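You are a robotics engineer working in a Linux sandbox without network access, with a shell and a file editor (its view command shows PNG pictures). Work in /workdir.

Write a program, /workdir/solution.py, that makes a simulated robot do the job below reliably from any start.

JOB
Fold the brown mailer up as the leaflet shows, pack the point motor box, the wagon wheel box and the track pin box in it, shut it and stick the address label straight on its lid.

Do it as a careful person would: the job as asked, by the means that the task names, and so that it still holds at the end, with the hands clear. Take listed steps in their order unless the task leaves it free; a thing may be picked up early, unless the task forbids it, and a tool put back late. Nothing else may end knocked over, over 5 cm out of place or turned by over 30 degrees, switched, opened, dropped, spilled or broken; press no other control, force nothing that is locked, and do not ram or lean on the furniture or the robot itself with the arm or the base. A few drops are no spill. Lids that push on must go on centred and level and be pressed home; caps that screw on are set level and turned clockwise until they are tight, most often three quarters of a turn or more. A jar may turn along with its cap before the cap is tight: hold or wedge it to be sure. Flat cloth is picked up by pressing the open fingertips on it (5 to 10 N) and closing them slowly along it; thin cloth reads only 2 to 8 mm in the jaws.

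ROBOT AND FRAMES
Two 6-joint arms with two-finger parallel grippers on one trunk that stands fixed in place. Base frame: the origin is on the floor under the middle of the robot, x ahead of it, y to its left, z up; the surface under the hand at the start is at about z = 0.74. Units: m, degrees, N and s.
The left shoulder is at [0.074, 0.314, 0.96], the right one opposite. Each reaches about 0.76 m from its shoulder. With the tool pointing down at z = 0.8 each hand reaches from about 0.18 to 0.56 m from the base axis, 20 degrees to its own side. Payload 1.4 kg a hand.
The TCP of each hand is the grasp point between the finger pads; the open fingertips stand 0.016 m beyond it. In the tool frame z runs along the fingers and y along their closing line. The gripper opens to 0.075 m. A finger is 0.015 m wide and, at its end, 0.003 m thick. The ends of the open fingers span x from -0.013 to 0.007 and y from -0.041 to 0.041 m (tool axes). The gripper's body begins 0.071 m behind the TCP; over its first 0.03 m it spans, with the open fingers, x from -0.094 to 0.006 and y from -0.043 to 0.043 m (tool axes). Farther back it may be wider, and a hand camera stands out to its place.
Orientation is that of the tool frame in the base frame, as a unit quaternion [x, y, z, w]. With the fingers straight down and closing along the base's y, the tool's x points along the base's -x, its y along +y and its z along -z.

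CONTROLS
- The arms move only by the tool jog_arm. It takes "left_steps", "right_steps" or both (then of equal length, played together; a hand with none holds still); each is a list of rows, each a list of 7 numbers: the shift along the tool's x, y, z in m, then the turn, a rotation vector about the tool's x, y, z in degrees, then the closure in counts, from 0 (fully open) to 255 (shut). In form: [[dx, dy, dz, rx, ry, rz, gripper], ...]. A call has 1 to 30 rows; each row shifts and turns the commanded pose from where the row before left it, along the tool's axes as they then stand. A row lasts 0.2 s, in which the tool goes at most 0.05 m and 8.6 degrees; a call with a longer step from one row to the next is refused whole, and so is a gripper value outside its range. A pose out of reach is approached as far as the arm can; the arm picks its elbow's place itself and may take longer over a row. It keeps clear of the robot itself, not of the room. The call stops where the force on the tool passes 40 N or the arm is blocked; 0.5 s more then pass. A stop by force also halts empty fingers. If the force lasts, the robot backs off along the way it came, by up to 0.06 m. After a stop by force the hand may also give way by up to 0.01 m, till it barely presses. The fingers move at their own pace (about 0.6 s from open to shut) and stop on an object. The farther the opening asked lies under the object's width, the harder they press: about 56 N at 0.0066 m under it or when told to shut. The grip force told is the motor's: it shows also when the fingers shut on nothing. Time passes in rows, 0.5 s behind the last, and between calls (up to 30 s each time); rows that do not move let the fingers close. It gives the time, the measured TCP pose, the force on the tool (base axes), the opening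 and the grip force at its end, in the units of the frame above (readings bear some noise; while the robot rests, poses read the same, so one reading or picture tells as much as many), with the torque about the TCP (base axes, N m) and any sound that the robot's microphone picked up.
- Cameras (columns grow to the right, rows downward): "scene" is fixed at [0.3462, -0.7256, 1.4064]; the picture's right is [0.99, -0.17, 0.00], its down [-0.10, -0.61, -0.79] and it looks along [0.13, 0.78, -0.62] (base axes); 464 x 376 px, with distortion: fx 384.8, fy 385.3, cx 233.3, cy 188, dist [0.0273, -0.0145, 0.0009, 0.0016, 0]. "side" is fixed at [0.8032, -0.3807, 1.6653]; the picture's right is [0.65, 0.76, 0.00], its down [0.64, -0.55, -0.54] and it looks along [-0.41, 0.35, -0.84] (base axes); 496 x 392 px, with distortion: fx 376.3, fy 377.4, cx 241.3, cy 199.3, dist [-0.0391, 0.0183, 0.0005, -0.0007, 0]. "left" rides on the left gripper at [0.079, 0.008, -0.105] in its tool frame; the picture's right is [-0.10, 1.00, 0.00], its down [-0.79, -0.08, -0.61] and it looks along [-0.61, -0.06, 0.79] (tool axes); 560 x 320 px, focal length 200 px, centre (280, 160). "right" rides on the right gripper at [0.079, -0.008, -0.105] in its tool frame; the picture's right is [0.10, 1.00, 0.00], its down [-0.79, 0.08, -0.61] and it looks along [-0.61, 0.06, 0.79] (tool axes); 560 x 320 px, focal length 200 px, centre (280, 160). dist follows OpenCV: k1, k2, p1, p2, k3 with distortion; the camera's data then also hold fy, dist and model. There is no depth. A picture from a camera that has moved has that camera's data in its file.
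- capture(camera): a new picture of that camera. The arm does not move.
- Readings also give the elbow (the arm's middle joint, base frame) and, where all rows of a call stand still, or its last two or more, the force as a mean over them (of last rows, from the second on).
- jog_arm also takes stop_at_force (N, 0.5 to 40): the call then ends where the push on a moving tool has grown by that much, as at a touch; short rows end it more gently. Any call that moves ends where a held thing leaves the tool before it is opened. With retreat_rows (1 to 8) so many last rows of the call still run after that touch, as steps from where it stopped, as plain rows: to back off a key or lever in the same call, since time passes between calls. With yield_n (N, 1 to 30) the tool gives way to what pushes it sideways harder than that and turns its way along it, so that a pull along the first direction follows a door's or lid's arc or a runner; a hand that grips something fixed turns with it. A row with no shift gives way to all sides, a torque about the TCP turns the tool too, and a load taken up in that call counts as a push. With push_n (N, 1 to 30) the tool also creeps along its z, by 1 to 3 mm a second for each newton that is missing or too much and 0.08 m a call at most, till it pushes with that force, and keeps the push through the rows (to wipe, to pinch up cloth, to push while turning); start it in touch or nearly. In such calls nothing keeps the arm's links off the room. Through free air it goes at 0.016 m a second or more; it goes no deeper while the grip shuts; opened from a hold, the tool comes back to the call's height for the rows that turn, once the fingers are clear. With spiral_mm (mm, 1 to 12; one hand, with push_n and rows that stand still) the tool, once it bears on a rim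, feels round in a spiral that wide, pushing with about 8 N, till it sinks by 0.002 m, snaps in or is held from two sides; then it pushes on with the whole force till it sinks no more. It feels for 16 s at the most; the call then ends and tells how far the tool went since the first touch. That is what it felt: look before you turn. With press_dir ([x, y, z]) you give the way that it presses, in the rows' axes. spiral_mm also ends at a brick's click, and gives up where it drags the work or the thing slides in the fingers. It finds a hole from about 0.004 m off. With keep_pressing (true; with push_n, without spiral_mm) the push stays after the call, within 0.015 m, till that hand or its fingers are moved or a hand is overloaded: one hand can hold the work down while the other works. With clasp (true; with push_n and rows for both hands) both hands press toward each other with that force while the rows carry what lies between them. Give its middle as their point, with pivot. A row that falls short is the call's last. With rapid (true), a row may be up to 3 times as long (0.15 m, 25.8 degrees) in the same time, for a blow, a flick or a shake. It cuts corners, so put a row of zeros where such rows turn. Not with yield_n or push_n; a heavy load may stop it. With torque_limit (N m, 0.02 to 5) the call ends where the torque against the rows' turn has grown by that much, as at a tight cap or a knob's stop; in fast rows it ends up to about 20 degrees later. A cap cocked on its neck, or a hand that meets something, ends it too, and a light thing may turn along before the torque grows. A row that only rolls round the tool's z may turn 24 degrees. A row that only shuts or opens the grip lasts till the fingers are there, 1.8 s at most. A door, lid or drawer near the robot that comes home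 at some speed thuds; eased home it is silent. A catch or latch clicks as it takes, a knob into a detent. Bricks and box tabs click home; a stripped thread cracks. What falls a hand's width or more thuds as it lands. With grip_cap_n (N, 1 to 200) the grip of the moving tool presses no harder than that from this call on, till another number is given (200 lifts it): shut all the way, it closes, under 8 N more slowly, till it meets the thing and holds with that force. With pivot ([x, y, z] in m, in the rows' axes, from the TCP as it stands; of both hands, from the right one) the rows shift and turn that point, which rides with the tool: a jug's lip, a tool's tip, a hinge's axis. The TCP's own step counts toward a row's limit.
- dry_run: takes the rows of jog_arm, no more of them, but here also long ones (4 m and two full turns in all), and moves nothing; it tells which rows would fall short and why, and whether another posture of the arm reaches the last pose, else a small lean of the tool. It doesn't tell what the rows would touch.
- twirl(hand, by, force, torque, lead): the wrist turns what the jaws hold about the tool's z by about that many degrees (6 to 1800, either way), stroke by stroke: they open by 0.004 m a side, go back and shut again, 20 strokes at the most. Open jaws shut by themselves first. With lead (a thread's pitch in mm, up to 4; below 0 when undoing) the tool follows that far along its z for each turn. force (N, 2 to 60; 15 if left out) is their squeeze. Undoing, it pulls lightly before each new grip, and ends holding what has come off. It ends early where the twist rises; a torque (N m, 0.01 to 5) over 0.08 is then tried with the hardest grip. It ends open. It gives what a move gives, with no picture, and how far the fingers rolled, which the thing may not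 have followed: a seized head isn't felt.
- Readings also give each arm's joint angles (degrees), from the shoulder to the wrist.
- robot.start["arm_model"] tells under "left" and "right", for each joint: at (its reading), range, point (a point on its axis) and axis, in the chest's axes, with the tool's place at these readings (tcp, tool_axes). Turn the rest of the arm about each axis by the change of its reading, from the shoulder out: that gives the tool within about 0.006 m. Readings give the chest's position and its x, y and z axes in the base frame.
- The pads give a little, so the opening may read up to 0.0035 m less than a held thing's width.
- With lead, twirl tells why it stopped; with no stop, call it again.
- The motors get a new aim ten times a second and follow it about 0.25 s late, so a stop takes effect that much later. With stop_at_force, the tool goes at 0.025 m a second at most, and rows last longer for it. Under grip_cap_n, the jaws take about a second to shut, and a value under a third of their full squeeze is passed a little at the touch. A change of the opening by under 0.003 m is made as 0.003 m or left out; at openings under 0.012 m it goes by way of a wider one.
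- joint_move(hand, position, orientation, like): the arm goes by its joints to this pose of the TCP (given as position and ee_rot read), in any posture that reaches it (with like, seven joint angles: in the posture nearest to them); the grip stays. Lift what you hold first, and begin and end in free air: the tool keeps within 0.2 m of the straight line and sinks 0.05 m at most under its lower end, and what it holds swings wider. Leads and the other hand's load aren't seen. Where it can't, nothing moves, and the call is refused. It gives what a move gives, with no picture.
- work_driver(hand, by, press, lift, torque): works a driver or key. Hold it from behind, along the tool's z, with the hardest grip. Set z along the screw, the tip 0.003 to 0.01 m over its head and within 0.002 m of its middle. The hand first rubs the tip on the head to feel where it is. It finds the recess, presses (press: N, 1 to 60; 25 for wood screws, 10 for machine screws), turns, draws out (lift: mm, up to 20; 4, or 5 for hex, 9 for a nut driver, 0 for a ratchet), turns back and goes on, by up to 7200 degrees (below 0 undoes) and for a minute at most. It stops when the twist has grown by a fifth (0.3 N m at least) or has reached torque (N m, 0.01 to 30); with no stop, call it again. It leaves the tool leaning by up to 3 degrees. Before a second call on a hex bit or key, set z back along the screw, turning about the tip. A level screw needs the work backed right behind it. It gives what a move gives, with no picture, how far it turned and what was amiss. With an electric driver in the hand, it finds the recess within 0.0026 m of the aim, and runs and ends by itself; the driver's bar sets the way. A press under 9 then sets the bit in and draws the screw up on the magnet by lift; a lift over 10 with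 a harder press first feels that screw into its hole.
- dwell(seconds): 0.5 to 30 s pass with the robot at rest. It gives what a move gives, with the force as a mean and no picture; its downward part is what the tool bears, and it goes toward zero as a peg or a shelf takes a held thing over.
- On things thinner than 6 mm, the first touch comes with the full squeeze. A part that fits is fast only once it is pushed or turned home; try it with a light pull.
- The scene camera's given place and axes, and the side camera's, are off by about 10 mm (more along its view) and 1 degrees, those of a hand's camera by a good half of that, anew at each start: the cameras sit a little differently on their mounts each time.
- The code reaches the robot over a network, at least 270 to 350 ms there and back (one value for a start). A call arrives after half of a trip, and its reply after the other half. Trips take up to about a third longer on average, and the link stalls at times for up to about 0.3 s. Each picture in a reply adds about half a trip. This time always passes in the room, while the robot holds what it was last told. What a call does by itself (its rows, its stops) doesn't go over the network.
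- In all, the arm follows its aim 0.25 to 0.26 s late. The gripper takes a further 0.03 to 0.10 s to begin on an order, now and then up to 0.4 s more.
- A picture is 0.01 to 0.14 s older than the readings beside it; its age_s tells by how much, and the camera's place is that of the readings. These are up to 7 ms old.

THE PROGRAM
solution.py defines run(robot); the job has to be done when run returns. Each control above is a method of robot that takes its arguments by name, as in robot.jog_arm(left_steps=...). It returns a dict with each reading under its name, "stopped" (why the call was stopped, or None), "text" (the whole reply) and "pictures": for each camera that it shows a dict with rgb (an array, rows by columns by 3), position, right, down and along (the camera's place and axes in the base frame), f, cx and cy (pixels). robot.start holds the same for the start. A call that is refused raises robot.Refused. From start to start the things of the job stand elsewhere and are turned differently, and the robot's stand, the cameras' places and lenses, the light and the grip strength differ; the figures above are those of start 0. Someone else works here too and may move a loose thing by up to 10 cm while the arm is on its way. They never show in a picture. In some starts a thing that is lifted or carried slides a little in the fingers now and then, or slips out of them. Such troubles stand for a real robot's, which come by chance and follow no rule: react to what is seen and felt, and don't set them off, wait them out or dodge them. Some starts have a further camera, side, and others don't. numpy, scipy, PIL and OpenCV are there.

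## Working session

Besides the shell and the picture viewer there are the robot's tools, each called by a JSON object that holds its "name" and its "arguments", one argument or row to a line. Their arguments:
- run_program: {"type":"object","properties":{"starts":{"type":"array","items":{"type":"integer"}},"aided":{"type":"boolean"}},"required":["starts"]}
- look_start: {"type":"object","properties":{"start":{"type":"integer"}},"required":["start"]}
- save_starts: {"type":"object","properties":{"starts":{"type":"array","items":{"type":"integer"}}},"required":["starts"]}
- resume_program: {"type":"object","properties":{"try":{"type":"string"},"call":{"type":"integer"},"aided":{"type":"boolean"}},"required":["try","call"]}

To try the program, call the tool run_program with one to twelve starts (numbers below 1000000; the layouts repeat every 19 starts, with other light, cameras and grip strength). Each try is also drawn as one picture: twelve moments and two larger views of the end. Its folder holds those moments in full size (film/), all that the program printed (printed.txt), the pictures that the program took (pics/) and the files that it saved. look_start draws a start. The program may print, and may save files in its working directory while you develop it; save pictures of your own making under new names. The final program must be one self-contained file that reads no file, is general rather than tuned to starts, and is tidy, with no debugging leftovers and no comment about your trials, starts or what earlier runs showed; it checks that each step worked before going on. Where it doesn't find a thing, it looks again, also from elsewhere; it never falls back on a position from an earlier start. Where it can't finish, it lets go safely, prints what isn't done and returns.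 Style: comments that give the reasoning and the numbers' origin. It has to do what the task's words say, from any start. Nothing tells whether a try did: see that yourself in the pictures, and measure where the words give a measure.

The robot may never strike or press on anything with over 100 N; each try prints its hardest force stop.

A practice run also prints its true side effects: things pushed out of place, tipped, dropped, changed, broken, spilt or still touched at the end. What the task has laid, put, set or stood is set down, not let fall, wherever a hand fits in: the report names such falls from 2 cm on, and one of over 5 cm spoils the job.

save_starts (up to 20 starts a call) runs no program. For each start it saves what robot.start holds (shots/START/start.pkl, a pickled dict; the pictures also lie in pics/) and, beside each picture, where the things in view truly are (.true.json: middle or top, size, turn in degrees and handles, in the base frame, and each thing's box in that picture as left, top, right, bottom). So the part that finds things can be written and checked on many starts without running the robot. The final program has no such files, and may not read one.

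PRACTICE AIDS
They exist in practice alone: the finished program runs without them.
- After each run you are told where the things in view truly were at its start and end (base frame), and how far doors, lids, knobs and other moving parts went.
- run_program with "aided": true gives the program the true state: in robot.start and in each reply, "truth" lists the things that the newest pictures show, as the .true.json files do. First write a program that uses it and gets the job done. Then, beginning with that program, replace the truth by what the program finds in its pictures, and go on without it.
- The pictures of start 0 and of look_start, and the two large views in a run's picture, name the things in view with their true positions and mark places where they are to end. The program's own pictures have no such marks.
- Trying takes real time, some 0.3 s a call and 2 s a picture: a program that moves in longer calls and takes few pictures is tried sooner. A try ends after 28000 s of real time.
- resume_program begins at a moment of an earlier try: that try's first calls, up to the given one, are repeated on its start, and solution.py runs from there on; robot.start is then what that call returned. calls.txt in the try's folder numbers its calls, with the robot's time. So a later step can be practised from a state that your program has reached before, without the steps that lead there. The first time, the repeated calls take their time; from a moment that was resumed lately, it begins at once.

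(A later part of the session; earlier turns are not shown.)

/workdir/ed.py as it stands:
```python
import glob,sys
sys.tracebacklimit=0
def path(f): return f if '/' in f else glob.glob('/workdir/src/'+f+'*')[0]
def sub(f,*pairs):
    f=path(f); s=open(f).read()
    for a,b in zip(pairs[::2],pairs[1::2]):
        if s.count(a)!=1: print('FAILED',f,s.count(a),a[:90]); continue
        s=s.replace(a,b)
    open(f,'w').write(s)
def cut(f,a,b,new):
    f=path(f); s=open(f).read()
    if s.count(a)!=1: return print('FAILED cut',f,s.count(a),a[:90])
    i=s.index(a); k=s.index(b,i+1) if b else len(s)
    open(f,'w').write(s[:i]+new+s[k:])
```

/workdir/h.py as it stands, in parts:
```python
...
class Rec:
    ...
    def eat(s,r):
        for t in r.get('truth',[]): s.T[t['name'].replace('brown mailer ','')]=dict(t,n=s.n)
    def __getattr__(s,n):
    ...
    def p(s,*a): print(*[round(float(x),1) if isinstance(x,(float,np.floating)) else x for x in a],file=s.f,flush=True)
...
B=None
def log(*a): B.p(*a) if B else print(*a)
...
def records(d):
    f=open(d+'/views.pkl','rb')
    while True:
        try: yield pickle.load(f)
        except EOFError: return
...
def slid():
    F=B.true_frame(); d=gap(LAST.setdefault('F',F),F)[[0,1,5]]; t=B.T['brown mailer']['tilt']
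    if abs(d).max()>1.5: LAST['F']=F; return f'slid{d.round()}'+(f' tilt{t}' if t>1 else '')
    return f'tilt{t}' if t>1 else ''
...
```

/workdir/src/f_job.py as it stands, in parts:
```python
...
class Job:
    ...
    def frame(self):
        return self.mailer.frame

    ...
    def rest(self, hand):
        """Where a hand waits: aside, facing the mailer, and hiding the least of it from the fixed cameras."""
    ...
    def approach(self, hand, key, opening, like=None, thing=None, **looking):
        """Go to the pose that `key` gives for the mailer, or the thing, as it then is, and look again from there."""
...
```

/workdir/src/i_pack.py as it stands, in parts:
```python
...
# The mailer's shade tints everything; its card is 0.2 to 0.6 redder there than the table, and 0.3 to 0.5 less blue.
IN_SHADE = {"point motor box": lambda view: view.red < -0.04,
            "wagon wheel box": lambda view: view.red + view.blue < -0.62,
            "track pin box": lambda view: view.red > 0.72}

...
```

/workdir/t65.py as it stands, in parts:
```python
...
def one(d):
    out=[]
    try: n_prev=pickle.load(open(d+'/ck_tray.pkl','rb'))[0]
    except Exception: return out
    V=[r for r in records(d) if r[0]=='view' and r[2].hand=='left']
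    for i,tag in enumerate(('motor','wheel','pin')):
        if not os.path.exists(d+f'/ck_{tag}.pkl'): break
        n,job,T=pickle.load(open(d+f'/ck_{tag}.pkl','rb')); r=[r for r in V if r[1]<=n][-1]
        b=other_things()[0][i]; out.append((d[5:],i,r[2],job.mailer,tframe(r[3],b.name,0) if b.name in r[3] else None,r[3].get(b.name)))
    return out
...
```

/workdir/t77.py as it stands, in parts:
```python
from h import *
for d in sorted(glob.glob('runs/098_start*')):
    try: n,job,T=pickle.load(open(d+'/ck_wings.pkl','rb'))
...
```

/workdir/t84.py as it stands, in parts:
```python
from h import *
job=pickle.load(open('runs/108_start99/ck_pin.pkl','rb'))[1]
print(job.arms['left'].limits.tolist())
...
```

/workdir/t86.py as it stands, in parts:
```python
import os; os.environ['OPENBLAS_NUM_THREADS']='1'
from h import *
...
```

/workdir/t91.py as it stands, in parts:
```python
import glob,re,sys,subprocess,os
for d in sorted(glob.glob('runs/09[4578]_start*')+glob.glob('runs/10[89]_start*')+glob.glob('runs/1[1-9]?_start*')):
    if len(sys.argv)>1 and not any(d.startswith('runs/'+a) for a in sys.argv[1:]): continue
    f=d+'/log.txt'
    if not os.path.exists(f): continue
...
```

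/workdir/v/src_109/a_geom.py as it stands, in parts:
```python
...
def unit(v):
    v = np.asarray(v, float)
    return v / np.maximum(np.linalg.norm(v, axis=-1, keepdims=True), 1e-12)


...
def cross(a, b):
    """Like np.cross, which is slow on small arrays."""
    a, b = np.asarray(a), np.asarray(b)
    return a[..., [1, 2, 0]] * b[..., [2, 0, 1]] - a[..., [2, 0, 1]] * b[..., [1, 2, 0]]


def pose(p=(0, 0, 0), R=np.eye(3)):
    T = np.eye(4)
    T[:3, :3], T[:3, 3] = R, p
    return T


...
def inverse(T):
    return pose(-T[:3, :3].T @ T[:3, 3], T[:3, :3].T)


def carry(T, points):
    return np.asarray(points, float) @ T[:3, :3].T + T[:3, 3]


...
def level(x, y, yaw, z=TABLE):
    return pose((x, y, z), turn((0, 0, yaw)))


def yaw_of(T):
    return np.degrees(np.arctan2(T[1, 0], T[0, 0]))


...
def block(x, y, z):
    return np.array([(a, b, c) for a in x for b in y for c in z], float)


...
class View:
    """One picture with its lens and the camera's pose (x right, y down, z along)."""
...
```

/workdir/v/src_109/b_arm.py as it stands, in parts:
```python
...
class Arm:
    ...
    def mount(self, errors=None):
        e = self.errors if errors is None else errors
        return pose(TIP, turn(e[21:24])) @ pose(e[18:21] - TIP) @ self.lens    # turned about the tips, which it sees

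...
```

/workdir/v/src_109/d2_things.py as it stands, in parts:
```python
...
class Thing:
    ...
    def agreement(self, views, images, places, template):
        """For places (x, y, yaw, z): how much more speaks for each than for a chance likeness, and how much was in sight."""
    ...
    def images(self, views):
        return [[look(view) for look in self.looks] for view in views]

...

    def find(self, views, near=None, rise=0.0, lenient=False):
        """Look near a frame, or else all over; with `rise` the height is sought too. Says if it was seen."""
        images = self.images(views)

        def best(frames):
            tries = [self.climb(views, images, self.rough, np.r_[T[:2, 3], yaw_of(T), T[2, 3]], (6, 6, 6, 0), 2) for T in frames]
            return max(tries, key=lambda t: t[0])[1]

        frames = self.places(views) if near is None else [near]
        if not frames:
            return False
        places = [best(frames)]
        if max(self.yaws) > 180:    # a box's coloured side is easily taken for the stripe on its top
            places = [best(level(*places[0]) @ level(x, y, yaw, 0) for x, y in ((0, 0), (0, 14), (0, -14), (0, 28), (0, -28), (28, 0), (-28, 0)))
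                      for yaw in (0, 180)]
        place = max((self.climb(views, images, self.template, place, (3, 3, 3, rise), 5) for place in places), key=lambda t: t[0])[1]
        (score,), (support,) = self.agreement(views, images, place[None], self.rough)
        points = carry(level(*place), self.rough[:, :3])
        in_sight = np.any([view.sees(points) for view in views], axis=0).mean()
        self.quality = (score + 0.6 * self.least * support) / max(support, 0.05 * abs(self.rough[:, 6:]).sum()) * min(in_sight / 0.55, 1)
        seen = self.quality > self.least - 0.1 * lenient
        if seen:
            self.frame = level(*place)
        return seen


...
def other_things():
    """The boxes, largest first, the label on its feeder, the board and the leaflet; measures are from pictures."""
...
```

View /workdir/v/a.png

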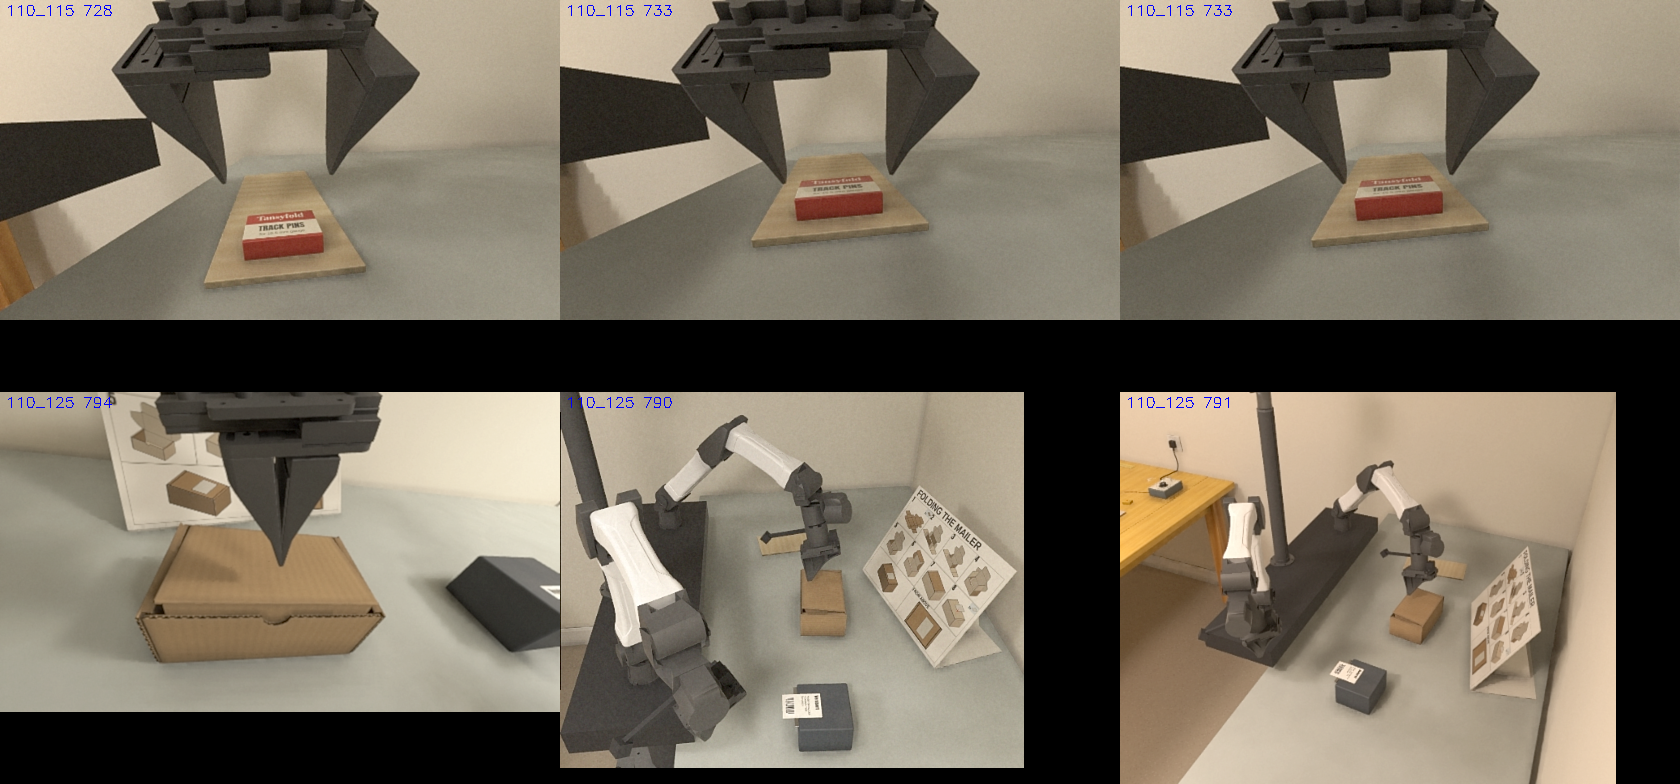

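```bash
cd /workdir && cat > t94.py <<'E'
from h import *
d='runs/'+sys.argv[1].replace('_','_start'); last=None
View.__setstate__=lambda v,d:v.__dict__.update(d)
for r in records(d):
    if r[0]=='view' and r[1]>=int(sys.argv[2]):
        T=r[3]; m=T['brown mailer']; F=level(m['centre'][0]*1000,m['centre'][1]*1000,m['yaw']+90,TABLE); s=f"tilt{m.get('tilt')} "
        for n in ('point motor box','wagon wheel box','track pin box'):
            t=T[n]; p=carry(inverse(F),np.array(t['centre'])*1000)
            if abs(p[1])<100 and t['n']==r[1] and m['n']==r[1]: s+=f"{n.split()[1]}{p.round()} {t['yaw']-m['yaw']-90:.0f} "
        if s!=last and '[' in s: print(r[1],s); last=s
E
python3 t94.py 110_125 540 | sed 's/\. / /g; s/  */ /g' | head -30; ./lg 110_125 tray tuck 30
cat > t92.py <<'E'
from h import *
vs={r[2].n:(r[2],r[3]) for r in records('runs/110_start115') if r[0]=='view' and r[1]>=726}
n,job,T=pickle.load(open('runs/110_start115/ck_wheel.pkl','rb'))
b=job.boxes[0]; print(b.frame[:3,3],yaw_of(b.frame))
for n in sorted(vs)[:8]:
    v,T=vs[n]; t=T['track pin box']
    ok=b.find([v],b.frame,2); print(n,v.name,ok,round(b.quality,2),b.frame[:3,3],round(yaw_of(b.frame)),'true',np.array(t['centre'])*1000+(0,0,8),t['yaw'])
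E
python3 t92.py
```

```text
568 tilt0 motor[ 7 4 104.] 0 
573 tilt0 motor[ 3 0 105.] 0 
585 tilt0 motor[ -6 -12 11.] 0 
607 tilt0 motor[ -6 -12 11.] 0 wheel[ 3 6 104.] 2 
610 tilt0 motor[ -6 -12 11.] 0 wheel[ 3 0 104.] 1 
622 tilt0 motor[ -6 -12 11.] -1 wheel[ 9 -1 28.] 0 
642 tilt0 motor[ -6 -12 11.] -1 wheel[ 9 -1 28.] 0 pin[ 12 5 102.] 0 
645 tilt0 motor[ -6 -12 11.] -1 wheel[ 9 -1 28.] 0 pin[ 14 1 103.] 1 
658 tilt0 motor[ -6 -12 11.] -1 wheel[ 9 -1 28.] 0 pin[18 2 44.] 0 
687 tilt0 motor[ -7 -12 11.] 0 wheel[ 8 -2 28.] 1 pin[17 1 44.] 1 
690 tilt0 motor[ -7 -12 11.] 0 wheel[ 8 -2 28.] 1 
703 tilt0 motor[ -7 -12 11.] 0 wheel[ 8 -2 28.] 1 pin[17 1 44.] 1 
716 tilt0 motor[-8 -6 11.] -6 wheel[ 8 1 28.] -5 pin[17 3 44.] -5 
717 tilt0 motor[-8 -6 11.] -6 pin[17 3 44.] -5 
726 tilt0 motor[-8 -6 11.] -6 wheel[ 8 1 28.] -5 pin[17 3 44.] -5 
733 tilt0 motor[-8 -7 11.] -6 wheel[ 8 1 28.] -5 pin[17 3 44.] -6 
734 tilt0 motor[-7 -7 11.] -6 wheel[ 8 1 28.] -5 pin[17 3 44.] -6 
737 tilt0 motor[-7 -7 11.] -6 wheel[ 8 2 28.] -5 pin[16 2 44.] -5 
741 tilt0 motor[-7 -7 11.] -6 wheel[ 8 2 28.] -5 pin[17 3 44.] -6 
744 tilt0 motor[-8 -7 11.] -6 wheel[ 7 2 28.] -5 pin[16 3 44.] -6 
746 tilt0 motor[-8 -7 11.] -6 wheel[ 7 2 28.] -5 
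756 tilt0 motor[-7 -6 11.] -6 
CHECK tray 540 1253s cpu46 [367 41] 1
[543] approach 1v 0.78/218 moved[2.6 1.9 -0.1] e[2 -1 -0]
[555] check 1v 0.70/279 moved[-3.3 0.5 0.2] e[2 -1 0]
 grip 6 point motor box 0.0 -0.8 50
[568] approach 1v 0.98/168 e[1 -2 0]
 slid 0 [9 11.3 -5.8 11.3] 0.7
[585] approach 1v 0.80/216 e[1 -2 1]
 inside 0 1840.3
CHECK motor 590 1335s cpu49 [448 -10] 1
 grip 6 wagon wheel box 0.0 -0.8 45
[607] approach 1v 0.98/168 e[1 -2 0]
 slid 0 [-10.1 -0.2 2.5 0.6] 0.8
[622] approach 1v 0.80/250 moved[5.5 -0.5 -0.8] e[-1 -3 -1]
 inside 0 1707.1
CHECK wheel 627 1401s cpu50 [453 -11] -1
 grip 6 track pin box 0.0 -0.8 40
[642] approach 1v 0.96/166 e[0 -2 -0]
 slid 0 [-6.8 -1 2.1 1.7] 0.8
[658] approach 1v 0.72/193 e[1 -1 -0]
 inside 0 1296.1
CHECK pin 663 1461s cpu52 [456 -9] 0
[666] approach 2v 0.64/490 e[0 -2 -0] lid=-0/-2
[675] approach 4v 0.65/764 e[1 -2 -1] lid=-2/-2
[690] wings_in 4v 0.75/692 moved[5.4 -1.6 0.1] e[1 -2 1] lid=39/38 Lwing=87/88 Rwing=88/88
CHECK wings 690 1548s cpu57 [462 -12] 0
[706] approach 4v 0.74/536 moved[-1.7 4.3 -0.6] e[0 -0 1] lid=38/38 tuck=-0/-1
[717] check 2v 0.80/397 moved[10.3 -4.5 -2.7] e[0 -1 -0] lid=40/38 tuck=37/38
CHECK tuck 717 1623s cpu61 [471 -15] -3
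[337.8 344.6 762. ] 14.812500000000002
726 left False 0.0 [337.8 344.6 762. ] 15 true [339. 351. 762.] 13.0
728 left True 0.87 [336.6 347.6 762.5] 14 true [339. 351. 762.] 13.0
733 left True 0.71 [338.3 340.1 760.2] -167 true [339. 351. 762.] 13.0
738 left True 0.79 [336.8 342.1 761.2] 14 true [339. 351. 762.] 13.0
740 left True 0.87 [336.8 345.7 762.6] 13 true [339. 351. 762.] 13.0
745 left True 0.72 [337.9 341.2 759.6] -166 true [339. 351. 762.] 13.0
750 left True 0.81 [337.  342.4 760.9] 15 true [339. 351. 762.] 13.0
752 left True 0.87 [336.8 346.3 762.5] 13 true [339. 351. 762.] 13.0
```

```bash
cd /workdir && cat > t95.py <<'E'
from h import *
import re
tg={'motor':6,'wheel':11,'pin':18}
for d in sorted(glob.glob('runs/098_start*')+glob.glob('runs/10[89]_start*')+glob.glob('runs/110_start*')):
    if not os.path.exists(d+'/ck_pin.pkl'): continue
    L=open(d+'/log.txt').read(); s=d[5:].replace('_start','_'); at=L.index('CHECK tray')
    for tag,n in zip(tg,('point motor box','wagon wheel box','track pin box')):
        e=L.index('CHECK '+tag); sl=re.findall(r'slid 0 (.*)',L[at:e]); at=e
        _,job,T=pickle.load(open(d+f'/ck_{tag}.pkl','rb')); m=T['brown mailer']; F=level(m['centre'][0]*1000,m['centre'][1]*1000,m['yaw']+90,TABLE)
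        p=carry(inverse(F),np.array(T[n]['centre'])*1000); v=[float(x) for x in re.findall(r'-?[\d.]+',sl[-1])] if sl else []
        s+=f" | {' '.join('%.0f'%x for x in v[:4]) } q{v[4] if v else ''} -> {p[0]-tg[tag]:.0f},{p[1]:.0f}"
    print(s)
E
python3 t95.py
```

```text
098_77 | -5 -1 -4 0 q0.9 -> -1,-2 | -2 4 2 16 q0.5 -> 3,-5 | -10 10 -1 18 q0.5 -> 11,-11
098_84 | -4 0 -1 2 q0.7 -> -1,-2 | -3 0 -6 -1 q0.8 -> 0,-2 | -2 -1 2 -1 q0.8 -> -1,-1
098_85 | -2 2 -0 2 q0.8 -> -2,-3 | -2 0 1 1 q0.8 -> 0,-1 | -5 0 2 0 q0.7 -> 0,-2
098_87 | -4 2 3 3 q0.8 -> 0,-4 | -9 0 1 1 q0.8 -> -3,-2 | -2 1 1 -1 q0.8 -> -4,-2
098_88 | -2 -1 3 0 q0.7 -> 3,-1 | -8 0 5 179 q0.7 -> 3,-1 | -1 -5 2 1 q0.7 -> 2,4
098_89 | -5 4 4 10 q0.7 -> 4,-6 | -4 -1 2 2 q0.8 -> 1,-2 | -4 -0 1 179 q0.8 -> 1,-2
098_90 | -3 4 1 10 q0.7 -> 4,-5 | -4 -1 -1 1 q0.7 -> -1,-1 | -3 -1 2 2 q0.7 -> 3,-1
098_91 | -4 4 -0 5 q0.7 -> 3,-5 | -3 1 2 -1 q0.8 -> 1,-2 | -4 -1 3 -0 q0.7 -> 2,0
098_92 | -0 3 0 9 q0.7 -> -2,-3 | -6 -1 1 2 q0.8 -> -2,-1 | -2 13 0 180 q0.6 -> -1,-12
098_94 | -1 2 1 2 q0.7 -> 1,-1 | -4 0 3 1 q0.8 -> -1,-1 | -0 -0 3 1 q0.8 -> 0,1
108_100 | -0 0 1 1 q0.7 -> -2,-2 | -4 -0 2 0 q0.8 -> -0,-2 | -2 -5 2 2 q0.8 -> -2,2
108_101 | -3 -4 -0 175 q0.7 -> 1,5 | -5 0 2 180 q0.7 -> 4,-0 | -5 -0 1 179 q0.7 -> 2,-1
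108_102 | -5 4 1 8 q0.7 -> 2,-6 | -2 -0 -7 2 q0.7 -> -2,-2 | -4 2 2 8 q0.6 -> 1,-3
108_105 | 2 11 -4 14 q0.7 -> -3,-11 | -0 -1 -1 7 q0.7 -> -3,0 | -5 2 -1 16 q0.6 -> 3,-4
108_112 | -2 0 -1 -177 q0.7 -> -2,-1 | -12 0 3 -179 q0.7 -> -1,-1 | -2 12 2 2 q0.6 -> 2,-12
108_113 | -1 -0 0 1 q0.8 -> 0,-2 | -3 -1 2 1 q0.8 -> 2,0 | -5 -1 1 1 q0.8 -> 3,-0
108_123 | -9 2 3 2 q0.8 -> 2,-4 | -6 -1 -0 1 q0.7 -> -4,-3 | -6 -1 -1 2 q0.7 -> -4,0
108_95 | -2 1 0 1 q0.7 -> -2,-2 | -1 0 0 -0 q0.7 -> -2,-1 | -6 0 -1 -0 q0.7 -> -3,-2
108_96 | -9 4 -1 12 q0.7 -> 1,-5 | 16 23 -1 -173 q0.5 -> -9,-15 | -14 8 -1 15 q0.5 -> 10,-9
108_97 | -2 1 2 2 q0.7 -> 0,-2 | -3 -0 2 1 q0.8 -> 4,-2 | -2 -1 2 -0 q0.8 -> 1,-1
108_98 | -3 3 0 6 q0.7 -> -1,-3 | -0 -2 3 2 q0.7 -> 1,1 | -6 -2 -1 2 q0.8 -> -2,1
108_99 | -0 -12 -2 180 q0.6 -> -13,10 | -4 0 1 -180 q0.8 -> 2,-1 | -4 -0 0 180 q0.8 -> 2,0
109_102 | -0 6 -1 10 q0.6 -> -0,-9 | -5 1 0 1 q0.7 -> -1,-3 | -4 -1 2 2 q0.7 -> 3,-0
109_106 | 0 2 -1 0 q0.7 -> -2,-2 | -11 -0 3 0 q0.8 -> -1,0 | -4 -1 -3 2 q0.7 -> -3,-1
109_107 | -2 1 -0 2 q0.7 -> 1,-3 | -3 -0 1 -179 q0.7 -> 0,-2 | -12 -2 -5 -17 q0.7 -> 6,0
109_110 | -4 7 -0 16 q0.6 -> 6,-8 | -4 -1 2 -0 q0.8 -> 2,0 | -6 0 3 1 q0.7 -> 4,-1
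109_111 | 1 0 -1 2 q0.7 -> -3,-1 | -2 -0 -0 0 q0.8 -> 2,-1 | -3 13 0 -178 q0.6 -> 3,-14
109_114 | -6 3 1 9 q0.7 -> 0,-4 | 25 22 -5 -176 q0.6 -> -13,-15 | -6 -1 1 2 q0.7 -> 1,-1
109_123 | -8 -0 2 -0 q0.7 -> 3,-3 | -6 0 2 0 q0.7 -> -3,-2 | -2 -1 1 1 q0.7 -> 2,-2
109_96 | -2 6 1 12 q0.7 -> 2,-7 | 8 23 -0 -175 q0.5 -> -7,-15 | 10 14 -7 15 q0.6 -> -12,-15
109_97 | -3 3 -0 8 q0.7 -> -1,-4 | -3 -1 1 1 q0.7 -> 0,-1 | -3 -1 -1 1 q0.7 -> -4,0
110_116 | -3 7 1 13 q0.6 -> -0,-7 | -4 -0 1 -1 q0.8 -> -3,-1 | 1 -1 0 1 q0.8 -> -3,-1
110_117 | -5 3 2 10 q0.7 -> 0,-5 | -3 0 1 1 q0.8 -> 0,-2 | -2 -1 3 3 q0.7 -> -2,-1
110_118 | 1 -8 -0 -177 q0.7 -> -7,5 | -2 0 0 -179 q0.7 -> -1,-2 | 0 0 0 178 q0.6 -> -2,-2
110_119 | -2 0 -0 0 q0.7 -> -1,-1 | -1 -0 2 -1 q0.8 -> 1,-1 | -4 -4 0 2 q0.8 -> -1,2
110_120 | -4 -2 -0 178 q0.7 -> 0,2 | -11 0 -1 178 q0.8 -> -2,0 | -3 -2 0 180 q0.7 -> 2,1
110_121 | -5 1 1 3 q0.7 -> 1,-4 | -5 -0 2 -1 q0.8 -> -1,1 | -2 -1 -1 3 q0.7 -> -1,2
110_122 | -1 6 1 12 q0.7 -> -1,-7 | -2 0 1 0 q0.8 -> 0,-1 | -2 -1 1 2 q0.7 -> -2,-2
110_124 | 0 2 1 -0 q0.7 -> -2,-3 | -2 -1 3 8 q0.7 -> -1,-2 | 8 4 -2 15 q0.6 -> -8,-5
110_125 | 9 11 -6 11 q0.7 -> -12,-12 | -10 -0 2 1 q0.8 -> -2,-1 | -7 -1 2 2 q0.8 -> 0,2
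110_126 | 5 2 -2 -0 q0.7 -> -8,-2 | -6 2 2 170 q0.8 -> 2,-2 | -0 -4 1 1 q0.8 -> 0,3
110_127 | -0 2 2 3 q0.7 -> 0,-2 | -4 -0 2 0 q0.8 -> 0,-2 | -3 1 2 179 q0.8 -> -1,-2
```

```bash
cd /workdir && cat > e1.py <<'E'
from ed import *
sub('d2_things','''    def find(self, views, near=None, rise=0.0, lenient=False):
        """Look near a frame, or else all over; with `rise` the height is sought too. Says if it was seen."""
''','''    def slid(self, view, held, way):
        """The shift from `held` of a thing in the jaws, which leave it free only along this level way and up."""
        shifts = block(range(-16, 11), [0], range(-6, 5, 2)) @ np.array([way, way, UP])
        places = np.vstack([np.c_[held[:2, 3] + shifts[:, :2], [yaw_of(held) + yaw] * len(shifts), held[2, 3] + shifts[:, 2]]
                            for yaw in (0, 180)])
        score, support = self.agreement([view], self.images([view]), places, self.template)
        best = score.argmax()
        return shifts[best % len(shifts)] * (score[best] > 0.2 * support[best])

    def find(self, views, near=None, rise=0.0, lenient=False, rough=True):
        """Look near a frame, or else all over; with `rise` the height is sought too. Says if it was seen."""
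''',
'''        if max(self.yaws) > 180:    # a box's''','''        if rough and max(self.yaws) > 180:      # a box's''')
E
python3 e1.py; cat > t96.py <<'E'
import os; os.environ['OPENBLAS_NUM_THREADS']='1'
from h import *
import multiprocessing as mp, re
_set=View.__setstate__
def f(d):
    out=[]; L=open(d+'/log.txt').read()
    ns=[(int(a),) for a in re.findall(r'\[(\d+)\] approach[^\n]*\n *slid',L)]
    n0=int(re.search(r'CHECK tray (\d+)',L)[1]); n1=int(re.search(r'CHECK pin (\d+)',L)[1]); B={b.name:b for b in other_things()[0]}
    View.__setstate__=lambda v,d:setattr(v,'raw',d); rng=np.random.default_rng(n0); seen={}
    for r in records(d):
        if r[0]=='view' and n0<r[1]<n1 and r[2].raw['name']=='left':
            for name,b in B.items():
                t=r[3].get(name)
                if t and t['n']==r[1] and 835<t['centre'][2]*1000<852 and abs(t['centre'][1])<.1: seen[name]=(r[2],t)
    for name,(v,t) in seen.items():
        raw=v.raw; _set(v,raw); b=B[name]; Ft=level(t['centre'][0]*1000,t['centre'][1]*1000,t['yaw'],t['centre'][2]*1000+b.size[2]/2)
        arm=pickle.load(open(d+'/ck_pin.pkl','rb'))[1].arms['left']; Tl=v.pose@inverse(v.rest@arm.mount())
        way=unit(cross(Tl[:3,1],UP)); y=(Tl[:3,3]-Ft[:3,3])@Tl[:3,1]; off=rng.uniform(-3,10)
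        held=pose(y*Tl[:3,1]+off*way)@Ft
        s=b.slid(v,held,way); out.append((name.split()[1],round(s@way+off,1),round(s[2]),bool(s.any())))
    return d[5:].replace('_start','_'),out
ds=[d for d in sorted(glob.glob('runs/098_start*')+glob.glob('runs/10[89]_start*')+glob.glob('runs/110_start*')) if os.path.exists(d+'/ck_pin.pkl')]
R=mp.Pool(2).map(f,ds,1); A=np.array([o[1:3] for _,out in R for o in out]); print(len(A),A.mean(0),A.std(0))
for d,out in R:
    for o in out:
        if abs(o[1]-A[:,0].mean())>4.5 or not o[3]: print(d,o)
E
timeout 500 python3 t96.py
```

```text
126 [0.2 0.6] [3.6 1.9]
098_77 ('pin', np.float64(11.5), -6, True)
098_89 ('motor', np.float64(-4.8), 2, True)
098_89 ('pin', np.float64(-7.0), 2, True)
098_90 ('wheel', np.float64(1.1), 0, False)
108_100 ('wheel', np.float64(-5.2), 2, True)
108_100 ('pin', np.float64(-4.7), 2, True)
108_105 ('pin', np.float64(-7.9), 2, True)
108_123 ('motor', np.float64(-6.0), 4, True)
108_95 ('wheel', np.float64(0.3), 0, False)
108_96 ('wheel', np.float64(5.8), 0, False)
108_96 ('pin', np.float64(9.8), -6, True)
109_102 ('motor', np.float64(9.2), -4, True)
109_111 ('pin', np.float64(9.6), -6, True)
109_123 ('motor', np.float64(6.5), -6, True)
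109_96 ('wheel', np.float64(-2.8), 0, False)
109_96 ('pin', np.float64(13.4), -6, True)
109_97 ('motor', np.float64(5.2), 0, True)
110_124 ('pin', np.float64(12.1), -4, True)
110_127 ('wheel', np.float64(-4.6), 2, True)
110_127 ('pin', np.float64(-5.2), 2, True)
```

```bash
cd /workdir && wc -l src/*.py && cat src/i_pack.py
```

```text
   210 src/a_geom.py
   406 src/b_arm.py
    58 src/c_mailer.py
   202 src/d2_things.py
   344 src/d_see.py
   113 src/e_room.py
   378 src/f_job.py
   365 src/g_tray.py
   244 src/h_sides.py
   162 src/i_pack.py
   282 src/j_close.py
   126 src/k_label.py
    21 src/l_run.py
  2911 total


# ---------------------------------------------------------------- packing

CORNER = np.array([8.0, 0.0, 16.0])     # the fingertip's lowest corner when the hand is pitched forward


def box_grips(job, box, base):
    """Ways to carry a box, the plainest first: (pick pose on the box's top, pose in the mailer, width between the jaws).

    The fingers end 2.5 mm above the box's underside, so that it can be set on a wider one.
    """
    length, width, height = box.size
    sides = [(a, length, width) for a in (0, 180)] + [(a, width, length) for a in (90, 270) if length < OPEN - 12]

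    @cache
    def laid(pitch, along, across):
        grips = [(fork((off, 0, 2.5), 0, pitch, 0, CORNER), level(min(48.5 - along / 2, 18), 0, facing, base))
                 for facing in (0, -12) for off in (0, 10, 20, -10) if abs(off) < along / 2 - 9]
        return max(((job.rating("left", [(job.frame @ raised(place @ grip, up), job.mailer) for up in (0, 90 - base)], across + 12,
                                tuple("fingers " + n for n in ("floor", *(b.name for b in job.boxes))), 6), grip, place)
                    for grip, place in grips), key=lambda r: r[0])

    # Jaws that close askew turn the light box straight; that serves where the arm is at full stretch.
    for skew, (yaw, along, across), pitch in product((0, 14, -14, 26, -26), sides, (34, 40, 28, 46, 20)):
        room, grip, place = laid(pitch, along, across)
        if not skew or across < 55:
            yield room, level(0, 0, yaw + skew, -height) @ grip, place, grip, across, min(across + 22 + abs(skew) // 3, OPEN)


def step_aside(job, y):
    """Move the mailer 55 mm away from a box that has dropped at this y, unless that has been done before."""
    if abs(job.frame[1, 3] + 10) < 30:
        move_tray(job, job.station((452, job.frame[1, 3] + 55 * np.sign(job.frame[1, 3] - y), 0), (5, 12, 2)))
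        job.park("left")


def take_box(job, box, base):
    """Pick a box up; returns its place in the mailer and the hand's pose on its underside."""
    rig, arm = job.rig, job.arms["left"]

    def best_grip():
        rated = []
        for room, key, *rest in box_grips(job, box, base):
            if not rated or room > max(r[0] for r in rated):
                keys = [(raised(box.frame @ key, up), job.mailer) for up in (0, 55)]
                rated.append((min(room, job.rating("left", keys, rest[-1], ("fingers board", "fingers " + box.name), 6)), key, *rest))
                if rated[-1][0] >= 6:
                    break
        return max(rated, key=lambda r: r[0])

    if np.linalg.norm(gap(job.frame, box.frame)[:2]) < 180 and best_grip()[0] < 5:
        step_aside(job, box.frame[1, 3])
    for _ in range(5):
        before = box.frame
        room, key, place, grip, across, opening = best_grip()
        B_LOG("    grip", round(room), box.name, yaw_of(key) - 180, key[2, 2], across)
        job.travel("left", raised(box.frame @ key, 55), opening)
        job.spot(box, "left")
        if np.linalg.norm(gap(before, box.frame)) < 18:
            break
    before, up = box.frame, 20
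    rig.go("left", raised(before @ key, up), slack=12)
    rig.settle("left")
    if not box.find([rig.look("left")], before, rise=2) or box.quality < 0.55:      # moved, or only in the hand's shade
        B_LOG("    shade", 0, box.quality)
        box.frame, up = before, 55
        rig.go("left", raised(before @ key, up), slack=12)
        job.spot(box, "left")
    if np.linalg.norm(gap(arm.now(), raised(box.frame @ key, up))) > 18:
        raise Trouble("it does not stay where it was seen")
    rig.go("left", raised(box.frame @ key, 7), speed=50, slack=12)
    rig.settle("left")
    under = raised(box.frame @ key, -2.5)       # the open fingertips feel what the box lies on
    rig.touch("left", under, CORNER, 5)
    rig.go("left", box.frame @ key, speed=25, slack=12)
    rig.pinch("left", across - 5, across + 3, grip_cap_n=15)     # the full squeeze would crush such thin card
    return place, grip, across


def put_box(job, box, place, grip, across):
    rig, arm, height = job.rig, job.arms["left"], box.size[2]
    turned = level(0, 0, 0 if across == box.size[1] else 90, height)
    arm.load, box.frame = (box.solid, inverse(grip) @ turned), None
    rig.go("left", raised(arm.true(arm.aim_q), 45), slack=20)
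    job.approach("left", lambda: raised(job.frame @ place @ grip, 95 - place[2, 3]), 0)
    if arm.opening < across - 5:
        raise Trouble("it has slipped out of the fingers")
    # It may have slid in the fingers; the hand's camera shows by how much.
    held = arm.now() @ arm.load[1]
    if box.find([rig.look("left")], held, rise=2):
        B_LOG("    slid", 0, gap(held, box.frame)[[0, 1, 2, 5]], box.quality)
        grip = grip @ inverse(arm.now()) @ pose(np.clip(held[:3, 3] - box.frame[:3, 3], -15, 15)) @ arm.now()
    box.frame = None
    for up, speed in ((86 - place[2, 3], 120), (12, 120), (-1, 30)):
        rig.go("left", raised(job.frame @ place @ grip, up), speed=speed)
        if up > 0:
            rig.settle("left")
    arm.load, box.frame = None, job.frame @ place @ turned
    rig.grasp("left", min(across + 12, OPEN), grip_cap_n=200)
    rig.go("left", raised(job.frame @ place @ grip, 90 - place[2, 3]))


# The mailer's shade tints everything; its card is 0.2 to 0.6 redder there than the table, and 0.3 to 0.5 less blue.
IN_SHADE = {"point motor box": lambda view: view.red < -0.04,
            "wagon wheel box": lambda view: view.red + view.blue < -0.62,
            "track pin box": lambda view: view.red > 0.72}


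def seen_inside(job, box, base):
    """Whether 400 square mm of the box's colour show between the mailer's walls; a packed box shows over 1000."""
    job.approach("left", lambda: job.frame @ tool((-20, 45, 150), (10, -10), -75), OPEN)
    view = job.rig.look("left")
    points = carry(job.frame, block(range(-50, 51, 2), range(-80, 81, 2), [base + box.size[2]]))
    coloured = view.sample(view.pixels(points)[None], np.float32(IN_SHADE[box.name](view)))[0]
    B_LOG("    inside", 0, 4 * coloured @ view.sees(points))
    return 4 * coloured @ view.sees(points) > 400


def pack_box(job, box, base):
    arm = job.arms["left"]

    def inside():
        return (abs(carry(inverse(job.frame), box.frame[:3, 3]) - (0, 0, 40)) < (40, 70, 45)).all()

    def act():
        if box.frame is None:
            job.spot(box, "left")
        place, grip, across = take_box(job, box, base)
        taken = arm.true(arm.aim_q)
        try:
            put_box(job, box, place, grip, across)
        except Trouble:
            if arm.load and arm.opening > across - 5:       # still in the fingers: it is set back, not dropped
                job.travel("left", raised(taken, 45))
                job.rig.go("left", taken, speed=50, slack=20)
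            raise

    def check():
        if box.frame is None or inside():
            if seen_inside(job, box, base):
                return True
            try:
                job.spot(box, "left")
            except Trouble:     # it may lean on the wall that it was carried toward, or be hidden by it
                step_aside(job, job.frame[1, 3] + HALF_Y)
                job.spot(box, "left")
        return inside()

    job.insist(f"packing the {box.name}", act, check)
    job.boxes.remove(box)


def pack(job):
    """The hand is too wide to lay the boxes side by side; stacked, the largest lowest, they stay 20 mm under the lid."""
    job.park("right")
    shift_mailer(job, lambda: closing_station(job), move_tray)
    base = CARD
    for box in job.boxes[:]:
        pack_box(job, box, base)
        base += box.size[2]
        B_MARK(job, box.name.split()[1])
```

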